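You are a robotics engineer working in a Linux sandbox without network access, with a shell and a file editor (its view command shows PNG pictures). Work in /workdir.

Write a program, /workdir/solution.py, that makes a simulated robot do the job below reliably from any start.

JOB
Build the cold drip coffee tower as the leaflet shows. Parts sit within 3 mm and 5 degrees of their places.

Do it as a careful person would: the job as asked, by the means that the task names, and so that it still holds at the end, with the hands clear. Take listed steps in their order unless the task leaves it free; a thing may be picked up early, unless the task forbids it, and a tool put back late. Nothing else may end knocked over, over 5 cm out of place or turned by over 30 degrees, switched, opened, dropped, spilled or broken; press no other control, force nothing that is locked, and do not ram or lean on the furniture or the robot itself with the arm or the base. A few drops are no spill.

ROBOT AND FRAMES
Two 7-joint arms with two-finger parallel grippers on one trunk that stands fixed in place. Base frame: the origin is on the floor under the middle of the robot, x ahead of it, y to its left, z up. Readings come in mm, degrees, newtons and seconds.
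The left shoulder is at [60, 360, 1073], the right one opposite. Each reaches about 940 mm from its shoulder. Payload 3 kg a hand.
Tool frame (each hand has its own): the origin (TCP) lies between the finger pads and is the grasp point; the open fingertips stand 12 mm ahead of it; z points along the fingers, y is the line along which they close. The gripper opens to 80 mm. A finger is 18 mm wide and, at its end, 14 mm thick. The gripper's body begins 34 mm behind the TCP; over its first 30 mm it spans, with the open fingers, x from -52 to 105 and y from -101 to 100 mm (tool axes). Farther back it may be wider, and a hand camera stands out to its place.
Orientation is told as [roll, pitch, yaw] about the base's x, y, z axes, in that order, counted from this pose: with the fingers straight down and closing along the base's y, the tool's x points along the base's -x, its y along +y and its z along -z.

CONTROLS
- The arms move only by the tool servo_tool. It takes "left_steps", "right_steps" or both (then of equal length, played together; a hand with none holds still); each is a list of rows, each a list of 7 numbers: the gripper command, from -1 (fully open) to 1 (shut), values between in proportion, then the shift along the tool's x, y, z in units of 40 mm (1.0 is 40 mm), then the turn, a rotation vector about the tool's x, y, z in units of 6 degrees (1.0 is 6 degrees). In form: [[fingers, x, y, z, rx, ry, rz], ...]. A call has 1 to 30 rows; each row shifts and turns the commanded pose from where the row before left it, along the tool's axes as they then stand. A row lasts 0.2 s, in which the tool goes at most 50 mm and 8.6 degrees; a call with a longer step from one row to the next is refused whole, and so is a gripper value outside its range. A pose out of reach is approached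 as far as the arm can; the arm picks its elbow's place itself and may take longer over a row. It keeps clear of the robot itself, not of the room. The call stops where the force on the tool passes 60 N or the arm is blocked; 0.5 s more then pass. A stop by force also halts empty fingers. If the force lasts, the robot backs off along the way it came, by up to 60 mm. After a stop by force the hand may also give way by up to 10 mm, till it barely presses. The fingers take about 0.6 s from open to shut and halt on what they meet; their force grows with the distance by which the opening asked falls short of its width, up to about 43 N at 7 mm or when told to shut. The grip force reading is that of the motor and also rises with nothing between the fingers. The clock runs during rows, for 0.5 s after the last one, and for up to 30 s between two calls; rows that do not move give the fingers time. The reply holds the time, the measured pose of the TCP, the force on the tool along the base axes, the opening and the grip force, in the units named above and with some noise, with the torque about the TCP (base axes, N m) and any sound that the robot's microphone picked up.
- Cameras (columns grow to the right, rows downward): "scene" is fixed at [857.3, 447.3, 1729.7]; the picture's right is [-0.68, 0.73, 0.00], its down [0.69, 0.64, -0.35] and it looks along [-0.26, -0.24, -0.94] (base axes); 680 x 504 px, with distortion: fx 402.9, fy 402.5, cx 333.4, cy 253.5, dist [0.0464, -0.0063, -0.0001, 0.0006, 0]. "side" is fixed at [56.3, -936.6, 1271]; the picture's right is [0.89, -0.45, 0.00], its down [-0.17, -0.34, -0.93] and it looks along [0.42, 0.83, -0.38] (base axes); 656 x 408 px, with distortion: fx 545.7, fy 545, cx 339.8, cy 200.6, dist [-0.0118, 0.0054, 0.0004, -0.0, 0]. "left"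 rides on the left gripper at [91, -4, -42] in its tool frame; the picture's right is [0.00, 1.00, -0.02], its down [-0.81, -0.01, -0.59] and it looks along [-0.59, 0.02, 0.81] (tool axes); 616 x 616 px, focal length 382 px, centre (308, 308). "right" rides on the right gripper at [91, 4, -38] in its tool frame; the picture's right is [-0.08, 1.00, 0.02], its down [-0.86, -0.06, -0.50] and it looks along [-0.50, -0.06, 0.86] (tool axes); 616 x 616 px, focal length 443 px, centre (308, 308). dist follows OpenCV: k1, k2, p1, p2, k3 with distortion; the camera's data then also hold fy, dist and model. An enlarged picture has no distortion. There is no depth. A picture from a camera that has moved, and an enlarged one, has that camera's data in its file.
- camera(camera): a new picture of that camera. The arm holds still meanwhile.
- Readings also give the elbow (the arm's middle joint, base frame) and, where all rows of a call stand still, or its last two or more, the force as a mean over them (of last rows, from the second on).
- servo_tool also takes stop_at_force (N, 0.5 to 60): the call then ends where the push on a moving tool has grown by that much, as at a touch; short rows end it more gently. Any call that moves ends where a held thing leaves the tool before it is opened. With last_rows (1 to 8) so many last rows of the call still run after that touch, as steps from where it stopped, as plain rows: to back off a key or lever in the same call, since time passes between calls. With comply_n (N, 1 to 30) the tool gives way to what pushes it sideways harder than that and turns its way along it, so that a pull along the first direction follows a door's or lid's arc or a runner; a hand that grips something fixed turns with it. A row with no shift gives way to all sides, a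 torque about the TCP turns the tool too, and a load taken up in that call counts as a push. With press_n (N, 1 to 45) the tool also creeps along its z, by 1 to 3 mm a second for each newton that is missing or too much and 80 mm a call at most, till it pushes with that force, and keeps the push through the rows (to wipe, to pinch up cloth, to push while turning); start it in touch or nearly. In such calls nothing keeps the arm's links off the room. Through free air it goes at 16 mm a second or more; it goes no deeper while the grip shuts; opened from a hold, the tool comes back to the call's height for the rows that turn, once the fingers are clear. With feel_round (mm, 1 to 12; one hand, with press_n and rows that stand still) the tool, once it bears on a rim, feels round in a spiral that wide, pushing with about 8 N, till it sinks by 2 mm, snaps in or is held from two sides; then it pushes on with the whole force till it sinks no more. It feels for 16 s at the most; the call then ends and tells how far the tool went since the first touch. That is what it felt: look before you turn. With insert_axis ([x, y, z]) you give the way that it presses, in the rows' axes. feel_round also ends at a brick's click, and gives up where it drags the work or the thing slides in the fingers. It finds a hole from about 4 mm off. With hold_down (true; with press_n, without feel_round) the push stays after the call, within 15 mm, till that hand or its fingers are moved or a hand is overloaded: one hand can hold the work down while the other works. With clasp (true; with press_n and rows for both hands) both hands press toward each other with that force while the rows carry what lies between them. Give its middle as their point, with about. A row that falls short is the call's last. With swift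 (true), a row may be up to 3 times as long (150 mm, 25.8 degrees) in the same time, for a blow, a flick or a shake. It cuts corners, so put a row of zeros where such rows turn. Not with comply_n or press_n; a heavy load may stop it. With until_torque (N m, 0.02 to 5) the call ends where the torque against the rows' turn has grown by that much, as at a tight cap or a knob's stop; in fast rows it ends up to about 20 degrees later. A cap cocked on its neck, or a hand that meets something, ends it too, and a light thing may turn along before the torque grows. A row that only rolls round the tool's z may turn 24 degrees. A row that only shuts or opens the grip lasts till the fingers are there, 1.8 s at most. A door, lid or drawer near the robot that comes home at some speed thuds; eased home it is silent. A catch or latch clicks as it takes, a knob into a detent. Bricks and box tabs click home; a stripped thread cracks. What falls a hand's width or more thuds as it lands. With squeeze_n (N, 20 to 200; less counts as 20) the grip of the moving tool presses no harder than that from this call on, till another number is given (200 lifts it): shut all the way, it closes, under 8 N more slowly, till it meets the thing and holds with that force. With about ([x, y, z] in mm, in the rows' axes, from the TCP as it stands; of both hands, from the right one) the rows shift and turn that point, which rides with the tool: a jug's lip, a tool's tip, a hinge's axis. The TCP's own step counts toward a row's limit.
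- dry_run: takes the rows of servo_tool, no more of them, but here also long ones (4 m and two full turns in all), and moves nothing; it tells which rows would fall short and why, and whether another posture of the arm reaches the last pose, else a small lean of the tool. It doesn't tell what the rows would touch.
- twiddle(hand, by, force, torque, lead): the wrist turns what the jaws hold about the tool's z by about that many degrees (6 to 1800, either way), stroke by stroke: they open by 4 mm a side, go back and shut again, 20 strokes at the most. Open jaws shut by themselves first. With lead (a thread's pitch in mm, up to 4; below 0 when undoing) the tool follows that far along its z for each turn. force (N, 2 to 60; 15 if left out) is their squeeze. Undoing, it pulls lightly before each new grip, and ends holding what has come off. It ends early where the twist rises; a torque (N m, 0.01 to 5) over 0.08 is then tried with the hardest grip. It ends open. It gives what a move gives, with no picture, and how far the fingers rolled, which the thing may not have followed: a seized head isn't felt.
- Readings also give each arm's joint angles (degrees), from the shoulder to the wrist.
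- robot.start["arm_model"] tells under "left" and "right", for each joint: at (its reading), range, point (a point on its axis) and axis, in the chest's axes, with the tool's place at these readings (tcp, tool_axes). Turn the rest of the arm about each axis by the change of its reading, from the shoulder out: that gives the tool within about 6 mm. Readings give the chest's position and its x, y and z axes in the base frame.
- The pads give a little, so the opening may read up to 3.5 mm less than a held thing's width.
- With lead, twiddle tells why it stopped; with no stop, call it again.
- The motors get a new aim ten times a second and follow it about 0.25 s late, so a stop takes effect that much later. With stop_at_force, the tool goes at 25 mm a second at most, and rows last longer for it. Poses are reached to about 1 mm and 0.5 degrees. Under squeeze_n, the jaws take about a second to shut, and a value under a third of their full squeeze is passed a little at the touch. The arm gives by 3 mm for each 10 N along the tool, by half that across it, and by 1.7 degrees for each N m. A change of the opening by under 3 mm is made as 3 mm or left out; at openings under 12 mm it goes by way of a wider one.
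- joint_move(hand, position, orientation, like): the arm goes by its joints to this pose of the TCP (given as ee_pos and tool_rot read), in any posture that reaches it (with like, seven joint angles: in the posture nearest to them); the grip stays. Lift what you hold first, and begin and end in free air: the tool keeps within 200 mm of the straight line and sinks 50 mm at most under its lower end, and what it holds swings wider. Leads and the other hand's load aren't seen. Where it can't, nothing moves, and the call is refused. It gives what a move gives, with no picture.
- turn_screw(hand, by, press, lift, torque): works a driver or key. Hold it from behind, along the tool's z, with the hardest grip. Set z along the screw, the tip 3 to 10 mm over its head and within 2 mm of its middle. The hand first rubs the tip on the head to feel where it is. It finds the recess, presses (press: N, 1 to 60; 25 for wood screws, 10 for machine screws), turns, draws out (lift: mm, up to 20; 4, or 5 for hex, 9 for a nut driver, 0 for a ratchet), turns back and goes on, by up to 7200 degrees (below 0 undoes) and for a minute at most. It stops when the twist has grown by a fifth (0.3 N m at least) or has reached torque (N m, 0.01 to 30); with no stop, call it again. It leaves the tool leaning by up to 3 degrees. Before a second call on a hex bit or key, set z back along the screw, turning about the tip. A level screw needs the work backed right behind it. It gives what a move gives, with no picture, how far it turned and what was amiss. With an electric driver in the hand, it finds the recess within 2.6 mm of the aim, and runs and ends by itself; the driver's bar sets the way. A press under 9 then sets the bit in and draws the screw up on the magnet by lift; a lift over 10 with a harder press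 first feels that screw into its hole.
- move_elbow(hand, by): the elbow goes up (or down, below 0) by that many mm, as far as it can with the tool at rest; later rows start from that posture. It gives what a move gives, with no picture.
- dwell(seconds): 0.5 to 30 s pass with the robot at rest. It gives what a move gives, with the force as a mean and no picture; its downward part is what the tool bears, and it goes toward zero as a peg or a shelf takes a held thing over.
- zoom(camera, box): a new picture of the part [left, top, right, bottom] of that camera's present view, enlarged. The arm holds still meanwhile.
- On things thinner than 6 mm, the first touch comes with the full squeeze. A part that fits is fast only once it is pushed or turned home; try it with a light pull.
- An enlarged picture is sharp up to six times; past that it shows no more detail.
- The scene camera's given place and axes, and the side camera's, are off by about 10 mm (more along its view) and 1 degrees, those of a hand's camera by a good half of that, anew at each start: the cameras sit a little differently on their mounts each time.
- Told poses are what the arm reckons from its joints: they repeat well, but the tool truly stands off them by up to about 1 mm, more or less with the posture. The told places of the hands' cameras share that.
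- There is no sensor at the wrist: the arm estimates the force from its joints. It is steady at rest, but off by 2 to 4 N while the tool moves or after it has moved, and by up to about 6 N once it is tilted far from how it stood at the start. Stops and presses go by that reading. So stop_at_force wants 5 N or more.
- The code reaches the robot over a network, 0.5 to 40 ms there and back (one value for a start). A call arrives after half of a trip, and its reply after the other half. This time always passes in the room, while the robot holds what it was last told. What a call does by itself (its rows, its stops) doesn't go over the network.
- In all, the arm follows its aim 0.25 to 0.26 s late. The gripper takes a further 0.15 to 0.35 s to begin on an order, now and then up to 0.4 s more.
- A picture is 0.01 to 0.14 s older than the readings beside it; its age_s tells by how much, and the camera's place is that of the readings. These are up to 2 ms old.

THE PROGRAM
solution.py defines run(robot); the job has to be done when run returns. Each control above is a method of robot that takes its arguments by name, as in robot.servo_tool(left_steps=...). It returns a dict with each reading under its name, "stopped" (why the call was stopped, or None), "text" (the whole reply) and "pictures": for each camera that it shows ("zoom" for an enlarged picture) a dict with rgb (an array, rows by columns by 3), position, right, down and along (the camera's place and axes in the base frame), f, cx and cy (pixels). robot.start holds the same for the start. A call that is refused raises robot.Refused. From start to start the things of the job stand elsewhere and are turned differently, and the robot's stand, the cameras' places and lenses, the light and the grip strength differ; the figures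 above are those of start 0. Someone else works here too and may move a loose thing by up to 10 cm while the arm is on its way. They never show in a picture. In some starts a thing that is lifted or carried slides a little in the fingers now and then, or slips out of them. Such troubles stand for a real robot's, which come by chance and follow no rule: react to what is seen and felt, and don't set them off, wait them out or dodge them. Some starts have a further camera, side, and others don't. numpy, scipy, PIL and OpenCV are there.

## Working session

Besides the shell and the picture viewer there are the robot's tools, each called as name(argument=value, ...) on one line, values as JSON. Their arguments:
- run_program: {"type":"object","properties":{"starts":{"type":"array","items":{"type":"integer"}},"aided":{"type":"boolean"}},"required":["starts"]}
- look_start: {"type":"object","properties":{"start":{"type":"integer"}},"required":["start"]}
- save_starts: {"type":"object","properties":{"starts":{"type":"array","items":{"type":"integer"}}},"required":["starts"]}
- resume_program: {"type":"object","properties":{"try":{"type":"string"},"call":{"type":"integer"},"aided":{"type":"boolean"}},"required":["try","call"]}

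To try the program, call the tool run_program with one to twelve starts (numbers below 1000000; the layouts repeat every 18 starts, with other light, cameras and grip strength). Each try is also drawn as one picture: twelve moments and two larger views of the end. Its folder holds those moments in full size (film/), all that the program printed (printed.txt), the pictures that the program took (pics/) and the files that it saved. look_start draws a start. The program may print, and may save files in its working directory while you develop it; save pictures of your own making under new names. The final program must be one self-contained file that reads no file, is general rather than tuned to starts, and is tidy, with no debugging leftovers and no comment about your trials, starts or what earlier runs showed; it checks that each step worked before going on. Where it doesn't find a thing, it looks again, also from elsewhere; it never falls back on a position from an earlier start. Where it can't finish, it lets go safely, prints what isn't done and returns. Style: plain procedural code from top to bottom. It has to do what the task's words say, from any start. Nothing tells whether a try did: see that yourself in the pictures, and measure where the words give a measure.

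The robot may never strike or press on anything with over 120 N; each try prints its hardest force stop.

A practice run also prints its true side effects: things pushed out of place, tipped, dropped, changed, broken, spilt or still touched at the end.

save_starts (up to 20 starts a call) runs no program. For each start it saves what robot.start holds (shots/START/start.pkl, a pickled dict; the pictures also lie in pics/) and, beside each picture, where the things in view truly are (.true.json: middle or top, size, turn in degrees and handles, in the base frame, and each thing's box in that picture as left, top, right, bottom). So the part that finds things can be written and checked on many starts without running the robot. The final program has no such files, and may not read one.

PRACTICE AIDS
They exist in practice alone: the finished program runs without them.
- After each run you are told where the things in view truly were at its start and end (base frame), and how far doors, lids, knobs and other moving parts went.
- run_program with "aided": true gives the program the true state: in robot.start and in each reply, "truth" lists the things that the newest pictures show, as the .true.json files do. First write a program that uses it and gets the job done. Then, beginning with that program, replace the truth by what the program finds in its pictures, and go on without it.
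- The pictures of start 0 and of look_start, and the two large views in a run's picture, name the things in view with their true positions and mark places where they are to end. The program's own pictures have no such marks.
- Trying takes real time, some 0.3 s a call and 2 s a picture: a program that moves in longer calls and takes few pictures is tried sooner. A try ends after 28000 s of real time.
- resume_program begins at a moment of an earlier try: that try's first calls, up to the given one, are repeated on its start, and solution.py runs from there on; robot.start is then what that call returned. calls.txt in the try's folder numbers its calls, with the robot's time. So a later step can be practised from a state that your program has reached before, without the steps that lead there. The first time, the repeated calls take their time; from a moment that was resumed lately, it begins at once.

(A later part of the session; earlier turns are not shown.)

```bash
cd /workdir && cat build.sh && cat src/dev.py && wc -l src/*.py
```

```text
#!/bin/bash
cd /workdir; cat src/[0-9]_*.py > solution.py; [ "$1" = final ] || cat src/dev.py >> solution.py; python3 -c "import solution" && wc -l solution.py


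# ---- dev wrapper
import pickle as _pk, time as _tm, sys as _sys, traceback as _tb, copy as _cp
np.set_printoptions(suppress=True, precision=1, linewidth=200, legacy='1.25')
_L = dict(fits=[], pics=0, states=[], path=[])
def _wrap(name):
    def deco(f):
        g = globals()[name]; globals()[name] = lambda *a, **k: f(g, *a, **k)
    return deco
def _strip(v): return SimpleNamespace(**{k: x for k, x in vars(v).items() if k not in ('rgb', 'features', 'free')})
@_wrap('look')
def _(g, *a, **k):
    v = g(*a, **k); v.n = _L['pics']; _L['pics'] += 1; _L.setdefault('views', []).append(_strip(v)); _L['views'][-1].reply = {k: x for k, x in W.reply.items() if k not in ('pictures', 'text', 'arm_model')}; return v
@_wrap('fit')
def _(g, views, items, others, spread, pivot=None):
    r = g(views, items, others, spread, pivot)
    if W.post and _sys._getframe(2).f_code.co_name not in ('locate', '<listcomp>'):
        _L['fits'].append(([_strip(v) for v in views], items, list(others), spread, pivot, r.items))
        print('   fit#%d' % (len(_L['fits']) - 1), items[0].kind, [v.camera[0] + str(v.n) for v in views], 'sh %.2f n %d' % (r.share, r.count), r.change[:6], 'dbt %.1f' % length(r.doubt[:3]))
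    return r
@_wrap('command')
def _(g, c, **k):
    r = g(c, **k)
    _L['path'].append((c, W.reply['clock'], [angles_now(h) for h in HANDS], [W.reply[h + '_gripper_width'] for h in HANDS], [W.reply[h + '_ft_force'] for h in HANDS], [W.reply[h + '_torque'] for h in HANDS]))
    x = ' '.join(l for l in W.reply['text'].split('\n') if not l.startswith(('left_', 'right_', 'chest', 'clock')) and 'joints allow' not in l)
    if x and 'changed by as much as was asked' not in x or 'sound' in x: print('   !', c, W.reply['clock'], x[:250])
    _L['path'][-1] += (x,)
    return r
@_wrap('glide')
def _(g, hand, target, step=12.0, force=None):
    a = tool_now(hand); f = np.array(W.reply[hand + '_ft_force']); r = g(hand, target, step, force); b = tool_now(hand)
    if _sys._getframe(2).f_code.co_name != 'settle': print('   glide', hand[0], W.reply['clock'], _sys._getframe(2).f_code.co_name, (target - a)[:3, 3], 'left', (target - b)[:3, 3], '%.1f' % length(turn_between(b, target)), 'dF', W.reply[hand + '_ft_force'] - f, 'w', W.reply[hand + '_gripper_width'], 'HIT' * r)
    return r
@_wrap('swing')
def _(g, hand, q):
    g(hand, q)
    if W.post: print('   swing', hand[0], W.reply['clock'], tool_now(hand)[:3, 3].round(), q.round(), 'dq %.0f' % abs(q - angles_now(hand)).max(), 'w', W.reply[hand + '_gripper_width'])
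@_wrap('grip')
def _(g, name, move):
    r = g(name, move); print('   grip', name, '%.1f' % move.grasp.width, W.reply[move.hand + '_gripper_width'], W.reply[move.hand + '_gripper_force'], r); return r
def _desc(m):
    p = m.grasp.pose; return '%s[%d,%d,%d t%d %s w%d]%.1f' % (m.hand[0], *p[:3, 3], 180.4 - lean(p), '^' if p[2, 0] > .01 else 'v' if p[2, 0] < -.01 else '-', m.grasp.width, m.cost)
def _state(): return _cp.deepcopy({k: v for k, v in vars(W).items() if k not in ('robot', 'arms', 'room', 'reply')} | {'reply': {k: v for k, v in W.reply.items() if k != 'pictures'}})
for _n in ('pick', 'hand_over', 'place'):
    @_wrap(_n)
    def _(g, name, move, _n=_n):
        _L['states'].append((_n, name, move, _state()))
        print(_n.upper(), name, _desc(move), 't', W.reply['clock'], 'state', len(_L['states']) - 1, 'call', W.robot.n); return g(name, move)
def _true(name):
    it = W.items[name]; c = ball(it)[0]
    T = [t for t in _L.get('truth', []) if it.kind in t['name']]
    return min(T, key=lambda t: length(t['centre'] - c)) if T else None
def note(tag, name, move):
    seat = seat_of(name) @ move.turn; it = W.items[name]; t = _true(name); b = _true('base')
    print(' ', tag, name, 'off', (ball(it)[0] - ball(moved(it, seat))[0]) @ W.items['base'].pose[:3, :3], 'ang %.1f' % misfit(name, seat)[1],
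          '' if not (t and b) else ('TRUE err', ball(it)[0] - t['centre'], 'tilt', t['tilt'], 'foot %.1f' % ((t['foot_top_z'][0] - b['foot_top_z'][0]) / _L['tall'])))
class _Robot:
    def __init__(s, r): s.r = r; s.start = r.start; s.Refused = r.Refused; s.n = 0
    def __getattr__(s, k):
        def f(**a):
            o = getattr(s.r, k)(**a); s.n += 1
            if k in ('camera', 'zoom') and o.get('truth'):
                T = o['truth']['things'] if isinstance(o['truth'], dict) else o['truth']
                _L.setdefault('truths', {})[_L['pics']] = T
                _L['truth'] = T + [t for t in _L.get('truth', []) if t['name'] not in [u['name'] for u in T]]
                for t in T:
                    if 'upright' in t['name']: _L['tall'] = max(t['size']) / 231
            return o
        return f
@_wrap('survey')
def _(g):
    g(); print('SURVEY table %.1f wide %.3f tall %.3f' % (W.table, W.wide, W.tall), {k[:8]: ball(v)[0][:2].round().tolist() for k, v in W.items.items()})
@_wrap('run')
def _(g, robot):
    import io, contextlib
    out = io.StringIO()
    with contextlib.redirect_stdout(out):
        try: g(_Robot(robot))
        except Exception: print('CRASH', _tb.format_exc())
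    open('dev.txt', 'w').write(out.getvalue()); _L['end'] = _state(); _L['room'] = getattr(W, 'room', None)
    _L['start'] = {k: v for k, v in robot.start.items() if k != 'pictures'}
    _pk.dump(_L, open('dev.pkl', 'wb'))
    print([l[:110] for l in out.getvalue().split('\n') if l and not l.startswith((' ', 'PICK', 'HAND_', 'PLACE', 'SURVEY', 'before', 'after'))][-5:])
PATIENCE = 3
@_wrap('sight_joint')
def _(g, name, hand):
    a = (inverse(seat_of(name)) @ W.items[name].pose)[:3, 3]; g(name, hand); b = inverse(seat_of(name)) @ W.items[name].pose
    print('   joint', a, '->', b[:3, 3], 'lean %.1f' % lean(b))
  230 src/1_shapes.py
  205 src/2_vision.py
  229 src/3_survey.py
  270 src/4_arms.py
  251 src/5_plan.py
  123 src/6_moves.py
  151 src/7_sight.py
  205 src/8_job.py
   89 src/dev.py
   43 src/x_base.py
   33 src/x_kin.py
 1829 total
```

```bash
cd /workdir && cat src/1_shapes.py src/2_vision.py
```

```text
"""Build the cold drip coffee tower.

The hand cameras survey the table and calibrate themselves, and a model of each part is fitted to
the edges in their pictures. Each part is then taken with a grasp that is free and within reach both
on the table and at the tower, measured in the fingers against its seat, lowered with a force guard
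and checked in its place. Lengths are in mm, angles in degrees, and poses are 4 x 4 matrices.
"""
import itertools
from types import SimpleNamespace

import cv2
import numpy as np
from scipy import ndimage
from scipy.optimize import least_squares
from scipy.sparse.csgraph import dijkstra
from scipy.spatial import cKDTree
from scipy.spatial.transform import Rotation

# ---------------------------------------------------------------------------------------------
# Poses
# ---------------------------------------------------------------------------------------------

UP = np.array([0.0, 0.0, 1.0])


def frame(rotation, position):
    pose = np.eye(4)
    pose[:3, :3], pose[:3, 3] = rotation, position
    return pose


def shift(x=0.0, y=0.0, z=0.0):
    return frame(np.eye(3), (x, y, z))


def turn(x=0.0, y=0.0, z=0.0):
    """The pose of a rotation vector."""
    return frame(Rotation.from_rotvec([x, y, z], degrees=True).as_matrix(), 0.0)


def inverse(pose):
    return np.linalg.inv(pose)


def apply(pose, points):
    """Points (n x 3) taken through a pose, or through a stack of poses."""
    return np.asarray(points, float) @ np.swapaxes(pose[..., :3, :3], -1, -2) + pose[..., None, :3, 3]


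def length(vectors):
    vectors = np.asarray(vectors)
    return np.sqrt(np.einsum("...i,...i", vectors, vectors))


def unit(vectors):
    return vectors / (length(vectors)[..., None] + 1e-12)


def turn_between(a, b):
    """The rotation vector from pose a to pose b, in the axes of a."""
    return Rotation.from_matrix(a[:3, :3].T @ b[:3, :3]).as_rotvec(degrees=True)


def lean(pose):
    """The angle between a pose's z axis and the vertical."""
    return np.degrees(np.arccos(np.clip(pose[..., 2, 2], -1, 1)))


# ---------------------------------------------------------------------------------------------
# The kit. Each shape stands as in the tower, with its origin in the middle of its underside.
# Widths and heights are proportions: their two scales are measured in the survey.
# ---------------------------------------------------------------------------------------------

def box(half_x, half_y, low, high, stuff=None, holes=(), x=0.0, bevel=0.0):
    return SimpleNamespace(round=False, a=half_x, b=half_y, low=low, high=high, stuff=stuff, holes=holes, x=x,
                           bevel=bevel)


def drum(radius, low, high, stuff=None, holes=()):
    return SimpleNamespace(**{**vars(box(radius, radius, low, high, stuff, holes)), "round": True})


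SLOT = 58.0


def slots(half_y, low, high):
    return [box(6.5, half_y, low, high, x=side * SLOT) for side in (-1, 1)]


SHAPES = {
    "base": [box(85, 55, 0, 28, "dark", slots(20.5, 6, 28) + [drum(30.5, 23, 28)], bevel=0.7)],
    "upright": [box(6, 20, 0, 23, "pale", bevel=1.5), box(6, 30, 20.2, 114.7, "pale", bevel=1),
                box(6, 17, 111, 211, "pale", bevel=2.5), box(6, 10, 206, 231, "pale", bevel=3)],
    "carafe": [drum(29.8, 1, 50, "glass", [drum(27.5, 4, 50)]), drum(30.3, 22, 42, "teal", [drum(29.9, 22, 42)]),
               drum(28.5, 50, 58, "blur"), drum(26, 58, 67, "blur"), drum(23.7, 67, 86.5, "glass", [drum(21.5, 67, 86.5)])],
    "pale shelf": [box(80, 30, 0, 14, "pale", slots(17.5, 0, 14) + [drum(19.5, 0, 14)], bevel=0.7)],
    "grounds glass": [drum(19, 0.5, 15.5, "teal"), drum(27, 12, 62, "glass", [drum(24.5, 15, 62)]),
                      drum(24.2, 15.5, 42, "coffee")],
    "shower screen": [drum(22.4, 0.3, 2.7, "sieve"), drum(3.5, 2.7, 28, "steel")],
    "dark shelf": [box(80, 30, 0, 14, "dark", slots(10.5, 0, 14) + [drum(22.5, 0, 14)], bevel=0.7)],
    "water tank": [drum(22, 0.5, 16, "teal", [drum(5.5, 0.5, 16)]), drum(31, 12, 88, "glass", [drum(28.3, 15, 88)])],
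    "drip valve": [drum(2, 0, 9, "brass"), drum(5, 9, 24, "brass"), drum(9, 24, 28, "brass"), drum(3, 28, 108, "steel"),
                   drum(6, 108, 127.3, "brass")],
    "tank lid": [drum(27.5, 0.5, 7, "teal", [drum(6.8, 0.5, 7)]), drum(31, 7, 19, "dark", [drum(6.8, 7, 19)])],
    "valve holder": [box(27.5, 27.5, 0, 28, "pale", [drum(5.5, 4, 28)], bevel=0.7)],
}

# Colours, as multiples of the colour of the table top.
COLOURS = {"pale": (1.3, 0.98, 0.55), "dark": (0.5, 0.33, 0.27), "teal": (0.12, 0.6, 0.62),
           "coffee": (0.38, 0.26, 0.23), "brass": (1.3, 0.98, 0.25), "glass": (1.1, 1.25, 1.23),
           "steel": (1.1, 1.1, 1.1), "sieve": (0.9, 0.9, 0.9), "pad": (0.3, 0.3, 0.3), "finger": (1.05, 1.05, 1.05)}
CLEARNESS = {"glass": 0.45, "blur": np.nan}

# All that is known of the robot and the room. It is filled anew by each run.
W = SimpleNamespace()


def scaled(solid, wide, tall):
    return SimpleNamespace(round=solid.round, a=solid.a * wide, b=solid.b * wide, x=solid.x * wide,
                           low=solid.low * tall, high=solid.high * tall, stuff=solid.stuff, bevel=solid.bevel * wide,
                           holes=[scaled(hole, wide, tall) for hole in solid.holes])


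def thing(solids, pose, kind=None):
    return SimpleNamespace(solids=solids, pose=pose, kind=kind)


def part(kind, pose):
    return thing([scaled(solid, W.wide, W.tall) for solid in SHAPES[kind]], pose, kind)


def moved(item, pose):
    return thing(item.solids, pose, item.kind)


def ball(item):
    """The middle and radius of a sphere round a thing."""
    low, high = min(s.low for s in item.solids), max(s.high for s in item.solids)
    across = max(s.a if s.round else np.hypot(s.a, s.b) for s in item.solids)
    return item.pose[:3, 3] + item.pose[:3, 2] * (low + high) / 2, np.hypot(across, (high - low) / 2)


def solid_distance(solid, points):
    """Signed distances from points, in the solid's frame, to the solid."""
    x, y = points[..., 0] - solid.x, points[..., 1]
    gaps = [abs(points[..., 2] - (solid.low + solid.high) / 2) - (solid.high - solid.low) / 2]
    gaps += [np.hypot(x, y) - solid.a] if solid.round else [abs(x) - solid.a, abs(y) - solid.b]
    result = np.sqrt(sum(np.maximum(gap, 0) ** 2 for gap in gaps)) + np.minimum(np.max(gaps, axis=0), 0)
    for hole in solid.holes:
        if hole.a > 15 and hole.low == solid.low and not solid.round:
            result = np.maximum(result, hole.a - np.hypot(x, y))
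    return result


def ray_span(solid, eye, rays):
    """Where rays from the eye enter and leave a solid, its holes aside. They miss where enter >= leave."""
    eye, half_z = eye - (solid.x, 0, (solid.low + solid.high) / 2), (solid.high - solid.low) / 2
    slabs, enter, leave = [(UP, half_z)], -np.inf, np.inf
    if solid.round:
        flat = rays[:, 0] ** 2 + rays[:, 1] ** 2
        middle = -(rays[:, :2] @ eye[:2]) / flat
        half = np.sqrt(np.maximum(middle ** 2 - (eye[:2] @ eye[:2] - solid.a ** 2) / flat, 0))
        enter, leave = middle - half, middle + half
    else:
        for axis, half in zip(np.eye(3), (solid.a, solid.b)):
            slabs += [(axis, half)] + [(axis + side * UP, half + half_z - solid.bevel) for side in (-1, 1) if solid.bevel]
    for normal, half in slabs:
        speed = rays @ normal
        middle, spread = -(eye @ normal) / speed, abs(half / speed)
        enter, leave = np.maximum(enter, middle - spread), np.minimum(leave, middle + spread)
    return np.maximum(enter, 0), leave


def render(items, eye, rays):
    """The depth of the first opaque hit along each ray and the colour to expect there (nan if unknown)."""
    depth, colour, panes = np.full(len(rays), np.inf), np.ones((len(rays), 3)), []
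    for item in items:
        middle, radius = ball(item)
        near = np.flatnonzero(length(middle - eye) ** 2 - (rays @ (middle - eye)) ** 2 < radius ** 2)
        local_eye, local_rays = (eye - item.pose[:3, 3]) @ item.pose[:3, :3], rays[near] @ item.pose[:3, :3] + 1e-9
        for solid in item.solids if len(near) else ():
            enter, leave = ray_span(solid, local_eye, local_rays)
            hit, far_wall, light = enter, leave, np.ones(len(near))
            for hole in solid.holes:
                start, end = ray_span(hole, local_eye, local_rays)
                into = (start < end) & (start < enter + 1e-4)
                hit, far_wall = np.where(into, end, hit), np.where(start < end, end, enter)
                if hole.a < 10 and solid.stuff != "teal":
                    light[into & (end > enter + 4)] = 0.4
            if solid.stuff in CLEARNESS:
                for wall in (np.where(hit == enter, enter, leave), far_wall):
                    panes.append((near, np.where(wall < leave - 1e-4, wall, np.inf), solid.stuff))
                continue
            in_front, met = enter < depth[near], hit < np.minimum(leave - 1e-4, depth[near])
            depth[near[met]], colour[near[met]] = hit[met], COLOURS.get(solid.stuff, np.nan)
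            colour[near[in_front]] *= light[in_front, None]
    for near, wall, stuff in panes:
        behind = near[wall < depth[near]]
        colour[behind] = CLEARNESS[stuff] * (colour[behind] - COLOURS["glass"]) + COLOURS["glass"]
    return depth, colour


def outline(solid, eye, spacing):
    """Points and directions along the edges and contours of a solid and its holes, in its frame."""
    points, ways, lines = [], [], []
    if solid.round:
        angles = np.linspace(0, 2 * np.pi, int(2 * np.pi * solid.a / spacing) + 8, endpoint=False)
        for z in (solid.low, solid.high):
            points.append(np.c_[solid.a * np.cos(angles), solid.a * np.sin(angles), np.full(len(angles), z)])
            ways.append(np.c_[-np.sin(angles), np.cos(angles), 0 * angles])
        spread = np.arccos(min(1.0, solid.a / (np.hypot(eye[0], eye[1]) + 1e-9)))
        angles = np.arctan2(eye[1], eye[0]) + np.array([-spread, spread])
        corners = solid.a * np.c_[np.cos(angles), np.sin(angles)]
    else:
        for inset in sorted({solid.bevel, 0.0}, reverse=True):
            corners = np.array([(-1, -1), (1, -1), (1, 1), (-1, 1)]) * (solid.a - inset, solid.b - inset) + (solid.x, 0)
            levels = solid.low + solid.bevel - inset, solid.high - solid.bevel + inset
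            lines += [((*corners[k - 1], z), (*corners[k], z)) for k in range(4) for z in levels]
    lines += [((*corner, solid.low + solid.bevel), (*corner, solid.high - solid.bevel)) for corner in corners]
    for start, end in np.array(lines, float):
        count = int(length(end - start) / spacing) + 1
        points.append(start + ((np.arange(count) + 0.5) / count)[:, None] * (end - start))
        ways.append(np.tile(unit(end - start), (count, 1)))
    for hole in solid.holes:
        hole_points, hole_ways = outline(hole, eye, spacing)
        points.append(hole_points)
        ways.append(hole_ways)
    return np.vstack(points), np.vstack(ways)


# ---------------------------------------------------------------------------------------------
# Pictures, and fitting shapes to their edges
# ---------------------------------------------------------------------------------------------

# Brightness counts for less than the two colour differences, because shadows change it.
FEATURES = np.array([[0.12, 0.12, 0.12], [1.0, -1.0, 0.0], [0.0, 1.0, -1.0]], np.float32)


def camera_pose(picture):
    axes = np.array([picture["right"], picture["down"], picture["along"]], float).T
    return frame(Rotation.from_matrix(axes).as_matrix(), picture["position"])


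def mount(hand):
    """The pose of a hand's camera in its tool frame."""
    return shift(*W.trim[hand][:3]) @ turn(*W.trim[hand][3:6]) @ W.told_mount[hand]


def sag(hand, angles):
    """For rows of joint readings, how the tool stands off its told pose through the joints' small offsets."""
    poses = forward(hand, np.vstack([angles, angles + W.trim[hand][6:]]))[0]
    return inverse(poses[:len(angles)]) @ poses[len(angles):]


def pose_views(views):
    """Set where the views were truly taken from."""
    for hand in {view.camera for view in views}:
        own = [view for view in views if view.camera == hand]
        for view, pose in zip(own, sag(hand, np.array([view.angles for view in own])) @ mount(hand)):
            view.pose = view.tool @ pose


def make_view(picture, camera):
    """A picture with where it was taken from and the parts of the robot that may hide things in it."""
    view = SimpleNamespace(rgb=np.asarray(picture["rgb"]), camera=camera, f=picture["f"],
                           centre=np.array([picture["cx"], picture["cy"]]) - 0.5)
    if camera in HANDS:
        view.angles, view.tool = angles_now(camera), camera_pose(picture) @ inverse(W.told_mount[camera])
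        view.blinds = robot_now(other(camera)) + robot_now(camera)[-9:-2]
        pose_views([view])
    else:
        view.pose, view.blinds = W.scene, robot_now("left") + robot_now("right")
    return view


def project(view, points):
    local = (points - view.pose[:3, 3]) @ view.pose[:3, :3]
    return local[..., :2] / np.maximum(local[..., 2:], 1e-3) * view.f + view.centre


def rays_through(view, pixels):
    return unit(np.c_[(pixels - view.centre) / view.f, np.ones(len(pixels))] @ view.pose[:3, :3].T)


def in_picture(view, pixels, margin=0):
    return ((pixels >= margin) & (pixels <= np.array(view.rgb.shape[1::-1]) - 1 - margin)).all(axis=-1)


def sample(image, pixels):
    pixels = np.clip(pixels, -1, 4000).astype(np.float32)
    return cv2.remap(image, pixels[..., 0], pixels[..., 1], cv2.INTER_LINEAR, borderMode=cv2.BORDER_REPLICATE)


def features(view):
    """How each pixel differs from the table's colour."""
    if not hasattr(view, "features"):
        view.features = (view.rgb / W.white[view.camera] - 1).astype(np.float32) @ FEATURES.T
    return view.features


def expected_edges(view, items, others):
    """The points on the things where the view should show an edge: place, pixel, normal and colour step."""
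    eye, points, ways, shiny = view.pose[:3, 3], [], [], []
    for item in items:
        spacing = max(0.8, 4 * length(ball(item)[0] - eye) / view.f)
        for solid in item.solids:
            local, way = outline(solid, (eye - item.pose[:3, 3]) @ item.pose[:3, :3], spacing)
            points.append(apply(item.pose, local))
            ways.append(way @ item.pose[:3, :3].T)
            shiny.append(np.full(len(local), solid.stuff in ("steel", "sieve")))
    points, ways, shiny = np.vstack(points), np.vstack(ways), np.concatenate(shiny)
    keep = in_picture(view, project(view, points), 5)
    points, ways, shiny = points[keep], ways[keep], shiny[keep]
    pixels = project(view, points)
    normals = unit(project(view, points + 0.1 * ways) - pixels)[:, ::-1] * (1, -1)
    beside = np.vstack([pixels + offset * normals for offset in (-2.5, -0.25, 0.25, 2.5)])
    depth, colour = render([*items, *others, *view.blinds], eye, rays_through(view, beside))
    depth, colour = depth.reshape(4, -1), (colour @ FEATURES.T).reshape(4, -1, 3)
    step = colour[2] - colour[1]
    alone = length(colour[1] - colour[0]) + length(colour[3] - colour[2]) < 0.5 * length(step)
    keep = alone & (length(step) > 0.03) & (np.maximum(depth[1], depth[2]) > length(points - eye) - 1)
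    return SimpleNamespace(points=points[keep], pixels=pixels[keep], normals=normals[keep], step=step[keep],
                           shiny=shiny[keep])


def edge_strengths(view, edges, reach):
    """For each edge point and each pixel offset along its normal, the share of its colour step seen there."""
    offsets = np.arange(-reach, reach + 1)[None, :, None]
    across = edges.pixels[:, None] + offsets * edges.normals[:, None]
    along = edges.normals[:, None, ::-1] * (1, -1)
    profile = sum(sample(features(view), across + k * along) for k in (-1.5, 0, 1.5)) / 3
    slope = 4.0 * ndimage.gaussian_filter1d(profile, 1.1, axis=1, order=1)
    size = length(edges.step)[:, None]
    seen = np.einsum("nlc,nc->nl", slope, edges.step) / size
    strength = seen * np.abs(seen) / (length(slope) + 1e-6) / np.maximum(size, 0.12)
    strength[edges.shiny] = abs(slope[edges.shiny, :, 0]) / 0.09
    return np.maximum(strength, 0) * in_picture(view, across, 1)


def measure_edges(views, items, others, pivot, spread):
    """Edge strengths in all views, with how far each edge moves for each of the fit's unknowns."""
    found = []
    for view in views:
        edges = expected_edges(view, items, others)
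        if len(edges.points):
            seen = apply(inverse(view.pose), edges.points)
            pull = np.c_[edges.normals, -(edges.normals * seen[:, :2]).sum(axis=1) / seen[:, 2]]
            pull = (pull * view.f / seen[:, 2:]) @ view.pose[:3, :3].T
            arms, local = apply(inverse(pivot), edges.points), pull @ pivot[:3, :3]
            stretch = apply(inverse(items[0].pose), edges.points) * (pull @ items[0].pose[:3, :3])
            slopes = np.c_[local, np.radians(np.cross(arms, local)), stretch[:, :2].sum(axis=1), stretch[:, 2]]
            found.append((view, edges, slopes))
    if not found:
        return None
    slopes = np.vstack([entry[2] for entry in found])
    reach = int(np.clip(np.percentile(2.5 * length(slopes * spread) + length(slopes[:, :3]), 90), 6, 140))
    weights = np.concatenate([np.clip(length(edges.step) / 0.25, 0.3, 1) for _, edges, _ in found])
    return np.vstack([edge_strengths(view, edges, reach) for view, edges, _ in found]), slopes, weights


def search_edges(strength, slopes, weights, spread):
    """The change of the unknowns that lays most edge points on edges, by a narrowing random search."""
    pick = W.random.permutation(len(slopes))[:400]
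    score, slopes = (np.minimum(strength[pick], 0.6) * weights[pick, None]).astype(np.float32), slopes[pick]
    reach, rows = score.shape[1] // 2, np.arange(len(pick))
    best, scatter = np.zeros((1, len(spread))), 1.0
    for _ in range(8):
        blur = 0.15 * scatter * np.median(length(slopes * spread))
        soft = ndimage.gaussian_filter1d(ndimage.maximum_filter1d(score, 1 + 2 * int(blur), axis=1), blur + 0.5, axis=1)
        tries = best[W.random.integers(len(best), size=900)] + scatter * W.random.normal(size=(900, len(spread)))
        tries = np.vstack([best, tries * (spread > 1e-6)])
        columns = np.clip(np.rint((tries * spread) @ slopes.T).astype(int) + reach, 0, 2 * reach)
        merit = soft[rows, columns].mean(axis=1) * (1 - 0.01 * (tries ** 2).sum(axis=1))
        best, scatter = tries[np.argsort(-merit)[:20]], 0.6 * scatter
    return best[0] * spread


def edge_offsets(strength):
    """The offset of the nearest clear edge from each edge point, and whether there is one."""
    reach, rows = strength.shape[1] // 2, np.arange(len(strength))
    inner = strength[:, 1:-1]
    peaks = inner * (inner >= strength[:, :-2]) * (inner > strength[:, 2:])
    column = np.argmax(peaks / (1 + (np.arange(1 - reach, reach) / 3.0) ** 2), axis=1)
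    before, top, after = (strength[rows, column + k] for k in range(3))
    fine = np.clip(0.5 * (after - before) / np.maximum(2 * top - before - after, 1e-6), -1, 1)
    return column + 1 - reach + fine, peaks[rows, column] > 0.22


def motion_of(change, pivot):
    return pivot @ shift(*change[:3]) @ turn(*change[3:6]) @ inverse(pivot)


def fit(views, items, others, spread, pivot=None):
    """Move things together, as one body, onto their edges in the views.

    spread is how far they may be off: shifts and turns in the pivot's axes and, if given, changes of the two
    scales. Returns the fitted things, the change, the share of their edges that was seen, and the normal
    equations that these edges set for the change.
    """
    spread = np.r_[spread, np.zeros(8 - len(spread))] + 1e-9
    pivot = shift(*ball(items[0])[0]) if pivot is None else pivot
    result = SimpleNamespace(items=items, share=0.0, count=0, change=np.zeros(8))
    for searched in (1.0, 0.2, 0.0, 0.0):
        measured = measure_edges(views, result.items, others, pivot, searched * spread)
        if measured is None:
            return SimpleNamespace(items=items, share=0.0, count=0, change=np.zeros(8))
        strength, slopes, weights = measured
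        if searched:
            result.change += search_edges(strength, slopes, weights, searched * spread)
        else:
            offsets, clear = edge_offsets(strength)
            noise = np.hypot(0.5, 0.25 * length(slopes[:, :3]))
            slopes, wanted = slopes / noise[:, None], (offsets + slopes @ result.change) / noise
            for _ in range(6):
                misses = wanted - slopes @ result.change
                trust = 0.2 * weights * clear / (1 + misses ** 2 / 2) ** 2
                result.normal, result.pull = slopes.T @ (trust[:, None] * slopes), slopes.T @ (trust * wanted)
                result.change = np.linalg.solve(result.normal + np.diag(spread ** -2.0), result.pull)
            result.share, result.count = np.average(clear & (abs(misses) < 2.2), weights=weights), len(weights)
        result.items = [thing([scaled(solid, *(1 + result.change[6:])) for solid in item.solids],
                              motion_of(result.change, pivot) @ item.pose, item.kind) for item in items]
    return result


def best_fit(views, items, others, spread, pivot=None):
    """A fit within the usual spread or, where that leaves edges unseen, a clearly better one from farther off."""
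    best = fit(views, items, others, spread, pivot)
    for widening in (3, 7):
        if best.share < 0.6:
            far = fit(views, items, others, np.where(np.array(spread) > 1.5, widening, 1) * spread, pivot)
            far = fit(views, far.items, others, spread, pivot)
            best = far if far.share > best.share + 0.1 and far.count > 0.6 * best.count else best
    return best
```

```bash
cd /workdir && cat src/3_survey.py
```

```text
# ---------------------------------------------------------------------------------------------
# Making sense of the survey: cameras, table, leaflet and parts
# ---------------------------------------------------------------------------------------------

HANDS = ("left", "right")
SIDES = {"left": 1, "right": -1}
CELL = 2.5
MAP = np.stack(np.meshgrid(np.arange(440, 1040, CELL), np.arange(-520, 820, CELL), indexing="ij"), axis=-1)

# The height at which a standing part shows best from above, and the turn after which it looks the same.
PLAN_VIEWS = {"base": (28, 180), "pale shelf": (14, 180), "dark shelf": (14, 180), "valve holder": (28, 90),
              "carafe": (32, 0), "grounds glass": (42, 0), "shower screen": (2, 0), "water tank": (14, 0),
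              "tank lid": (19, 0)}


def crossings(views, seen_by, rays):
    """For pairs of rays from two views each: by how much they miss each other, where, and how far away."""
    poses = np.array([view.pose for view in views])[seen_by]
    first, second = np.einsum("nkij,nkj->kni", poses[..., :3, :3], rays)
    between, normal = poses[:, 1, :3, 3] - poses[:, 0, :3, 3], np.cross(first, second)
    size = length(normal) + 1e-9
    depth = (np.cross(between, second) * normal).sum(axis=1) / size ** 2
    return (normal * between).sum(axis=1) / size, poses[:, 0, :3, 3] + first * depth[:, None], depth


def match_views(views):
    """Marks seen in two views, mostly those on the leaflet: the views' numbers and the rays in their frames."""
    sift, marks, seen_by, rays = cv2.SIFT_create(contrastThreshold=0.03), [], [], []
    for number, view in enumerate(views):
        grey = cv2.cvtColor(view.rgb, cv2.COLOR_RGB2GRAY)
        keys, codes = sift.detectAndCompute(cv2.convertScaleAbs(grey, alpha=130 / max(np.median(grey), 1)), None)
        if len(keys) > 1:
            pixels = np.array([key.pt for key in keys]) - 0.25
            marks.append((number, rays_through(view, pixels) @ view.pose[:3, :3], codes))
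    for (a, rays_a, codes_a), (b, rays_b, codes_b) in itertools.combinations(marks, 2):
        for best, second in cv2.BFMatcher().knnMatch(codes_a, codes_b, k=2):
            if best.distance < 0.72 * second.distance:
                seen_by.append((a, b))
                rays.append((rays_a[best.queryIdx], rays_b[best.trainIdx]))
    seen_by, rays = np.array(seen_by), np.array(rays)
    miss, _, depth = crossings(views, seen_by, rays)
    good = (abs(miss) < 30) & (depth > 180) & (depth < 1000)
    return seen_by[good], rays[good]


def make_rays_meet(views, matches, free, tolerances):
    """Adjust the free trims (camera shift, camera turn, joint offsets) until matched rays meet."""
    stiffness = np.tile(np.repeat([0.003, 0.01, 0.7], [3, 3, 7])[free], 2)

    def misses(values):
        W.trim["left"][free], W.trim["right"][free] = values.reshape(2, -1)
        pose_views(views)
        return np.r_[crossings(views, *matches)[0], np.tile(stiffness * values, 100)]

    for tolerance in tolerances:
        values = np.concatenate([W.trim[hand][free] for hand in HANDS])
        misses(least_squares(misses, values, loss="cauchy", f_scale=tolerance, max_nfev=12).x)


def sight_fingers(views, hand):
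    """Shift a camera on its mount so that it sees its own finger pads where they are."""
    pieces = [(box(9, 2, -6, 12), 1), (box(8.5, 3.25, -5.4, 10.2, "pad"), 6.25),
              (box(8.5, 2.5, -5.4, 10.2, "finger"), 12), (box(9.5, 9, -25, -5.5), 16.5)]
    half = W.reply[hand + "_gripper_width"] / 2
    tips = [thing([solid], shift(y=side * (half + y))) for side in (-1, 1) for solid, y in pieces]
    own = [SimpleNamespace(**{**vars(view), "pose": mount(hand), "blinds": []}) for view in views if view.camera == hand]
    result = fit(own, tips, [], [2, 2, 2, 0.2, 0.2, 0.2], np.eye(4))
    if result.share > 0.6:
        W.trim[hand][:3] -= result.change[:3]


def calibrate(views):
    """Find how each camera sits on its hand and how each joint is off. Returns the places of the marks used."""
    W.white = {hand: np.median([view.rgb[::4, ::4] for view in views if view.camera == hand], axis=(0, 1, 2))
               for hand in HANDS}
    matches = match_views(views)
    make_rays_meet(views, matches, slice(0, 6), (4.0, 1.2))
    make_rays_meet(views, matches, slice(0, 12), (0.5,))
    for hand in HANDS:
        sight_fingers(views, hand)
    make_rays_meet(views, matches, slice(3, 12), (0.8, 0.4))
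    miss, points, _ = crossings(views, *matches)
    return points[abs(miss) < 0.8]


def find_leaflet(marks):
    """A slab round the leaflet, from the plane that holds most of the marks above the table."""
    marks = marks[abs(marks[:, 2] - W.table - 180) < 160]
    trios = marks[W.random.integers(len(marks), size=(200, 3))]
    normals = np.cross(trios[:, 1] - trios[:, 0], trios[:, 2] - trios[:, 0])
    on_plane = abs(np.einsum("tnc,tc->tn", marks - trios[:, :1], normals)) < 2.5 * length(normals)[:, None]
    marks = marks[on_plane[on_plane.sum(axis=1).argmax()]]
    marks = marks[cKDTree(marks).query(marks, [12])[0][:, 0] < 45]
    normal = np.linalg.svd(marks - marks.mean(axis=0), full_matrices=False)[2][2]
    normal *= np.sign(normal[0])
    across = unit(np.cross(UP, normal))
    pose = frame(np.c_[normal, across, np.cross(normal, across)], marks.mean(axis=0))
    local = apply(inverse(pose), marks)
    (_, right, low), (_, left, high) = local.min(axis=0), local.max(axis=0)
    return thing([box(50, (left - right) / 2 + 20, low - 60, high + 25, x=50)], pose @ shift(y=(left + right) / 2))


def on_level(cells, height):
    return np.concatenate([cells, np.full((*cells.shape[:-1], 1), height)], axis=-1)


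def unblinded(view, pixels):
    """Whether pixels lie in the picture and off the robot's own hands."""
    if not hasattr(view, "free"):
        rows, columns = np.mgrid[0:view.rgb.shape[0] + 4:4, 0:view.rgb.shape[1] + 4:4]
        depth, _ = render(view.blinds, view.pose[:3, 3], rays_through(view, np.c_[columns.ravel(), rows.ravel()]))
        view.free = ndimage.minimum_filter(np.isinf(depth).reshape(rows.shape), 3).astype(np.float32)
    return in_picture(view, pixels) & (sample(view.free, pixels / 4) > 0.99)


def plan_layers(views, points, image_of=features):
    """What each view shows at points of a level grid, and which of them it sees."""
    pixels = [project(view, points) for view in views]
    return (np.array([sample(image_of(view), at) for view, at in zip(views, pixels)]),
            np.array([unblinded(view, at) for view, at in zip(views, pixels)], np.float32))


def plan_picture(layers, seen):
    weights = seen.reshape(seen.shape + (1,) * (layers.ndim - seen.ndim))
    return (layers * weights).sum(axis=0) / np.maximum(weights.sum(axis=0), 1)


def find_table(views):
    """Set the table's colour in each camera and, from where the flat parts agree in all views, its rough height."""
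    cells, eye_height = MAP[40:170:2, 180:400:2], np.mean([view.pose[2, 3] for view in views])
    heights, discord = eye_height - np.arange(260, 600, 3.0), []
    for height in heights:
        layers, seen = plan_layers(views, on_level(cells, height))
        mean, shared = plan_picture(layers, seen), seen * (seen.sum(axis=0) > 2)
        discord.append((length(layers - mean) ** 2 * shared).sum() / (length(layers) ** 2 * shared).sum())
    W.table = heights[np.argmin(discord)] - 12
    for hand in HANDS:
        own = [view for view in views if view.camera == hand]
        layers, seen = plan_layers(own, on_level(cells, W.table), lambda view: view.rgb)
        colours = layers[seen > 0].astype(float)
        tint = colours / W.white[hand]
        W.white[hand] = np.median(colours[np.ptp(tint, axis=1) < 0.15 * tint.mean(axis=1)], axis=0)
    for view in views:
        del view.features


def speckle(view):
    """Small dark dots, as on the shower screen."""
    grey = cv2.GaussianBlur(np.log(view.rgb.mean(axis=2, dtype=np.float32) + 8), (0, 0), 0.7)
    ring = cv2.circle(np.zeros((7, 7), np.uint8), (3, 3), 3, 1)
    return np.clip(cv2.erode(grey, ring) - grey - 0.04, 0, 0.15)


def resting(kind, side=0):
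    """A part at the origin of the table, standing as in the tower or turned onto its side or head."""
    item = part(kind, turn(y=side))
    points = apply(item.pose, np.vstack([outline(solid, UP, 2.0)[0] for solid in item.solids]))
    middle = ball(item)[0]
    return moved(item, shift(-middle[0], -middle[1], W.table - points[:, 2].min()) @ item.pose)


def likeness(picture, item, height):
    """How much each cell of a plan picture looks like the middle of the thing, from 0 to 1."""
    half = int(ball(item)[1] / CELL) + 4
    cells = CELL * np.stack(np.mgrid[-half:half + 1, -half:half + 1], axis=-1)
    points, pattern, body = on_level(cells, height).reshape(-1, 3), 0.0, False
    for eye in np.array([(-250, -150, 420), (-250, 150, 420), (-80, 0, 420)]) + height * UP:
        colour = np.nan_to_num(render([item], eye, unit(points - eye))[1], nan=1.1).reshape(*cells.shape[:2], 3)
        pattern, body = pattern + (colour - 1) @ FEATURES.T / 3, body | (colour != 1).any(axis=2)
    mask = ndimage.binary_fill_holes(ndimage.binary_dilation(body, iterations=3))

    def mean(image, kernel):
        return cv2.filter2D(image, -1, (kernel / mask.sum()).astype(np.float32))

    common = sum(mean(picture[..., k], pattern[..., k]) for k in range(3))
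    level, power = mean(picture, mask), mean(length(picture) ** 2, mask)
    own_level, own_power = pattern[mask].mean(axis=0), np.mean(length(pattern[mask]) ** 2)
    own_variance = own_power - own_level @ own_level
    same_colour = common / np.sqrt((power + 0.2 * own_power) * own_power)
    same_form = (common - level @ own_level) / np.sqrt((power - length(level) ** 2 + 0.2 * own_variance) * own_variance)
    return np.maximum(same_colour, 0) * np.maximum(same_form, 0)


def candidates(views, kind, others, side=0, count=3):
    """The likeliest poses of a part on the table, clear of the other things."""
    item = resting(kind, side)
    height, period = (2 * (ball(item)[0][2] - W.table), 360) if side else PLAN_VIEWS[kind]
    points = on_level(MAP, W.table + height * (1 if side else W.tall))
    yaws = np.arange(0, max(period, 1), 6.0)
    if kind == "shower screen":
        yaws = yaws[:1]
        scores = [cv2.GaussianBlur(plan_picture(*plan_layers(views, points, speckle)), (0, 0), 12 / CELL)]
    else:
        picture = plan_picture(*plan_layers(views, points))
        scores = [likeness(picture, moved(item, turn(z=yaw) @ item.pose), points[0, 0, 2]) for yaw in yaws]
    score, best_yaw, floor = np.max(scores, axis=0), np.argmax(scores, axis=0), on_level(MAP, W.table + 5)
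    for other in others:
        near = length(floor - ball(other)[0]) < ball(other)[1] + 20
        local = apply(inverse(other.pose), floor[near])
        score[near] *= np.min([solid_distance(solid, local) for solid in other.solids], axis=0) > 8
    found = []
    for _ in range(count):
        cell = np.unravel_index(np.argmax(score), score.shape)
        found.append(moved(item, shift(*MAP[cell]) @ turn(z=yaws[best_yaw[cell]]) @ item.pose))
        score[length(MAP - MAP[cell]) < 35] = -1
    return found


def sliding(kind, across, turning):
    """The spread of a thing that can only slide and turn on the table."""
    return [across, across, 0, 0, 0, 0 if SHAPES[kind][0].round else turning]


def locate(views, kind, others, side=0):
    """The best fit of a part anywhere on the table."""
    spread = [6, 6, 0, 0, 0, 4] if side else sliding(kind, 6, 4)
    fits = [fit(views, [item], others, spread) for item in candidates(views, kind, others, side)]
    return max(fits, key=lambda result: result.share * min(result.count, 40))


def measure_kit(views):
    """Set the kit's two scales and the table's height from an upright and the pale shelf."""
    W.wide = W.tall = 1.0
    for kind, side, scales in (("upright", 90, (0.08, 0.08)), ("pale shelf", 0, (0.04, 0)), ("upright", 90, (0, 0.03))):
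        fits = [fit(views, [item], [], [7, 7, 3, 0, 0, 3, *scales]) for item in candidates(views, kind, [], side)]
        change = max(fits, key=lambda result: result.share).change
        W.table, W.wide, W.tall = W.table + change[2], W.wide * (1 + change[6]), W.tall * (1 + change[7])
```

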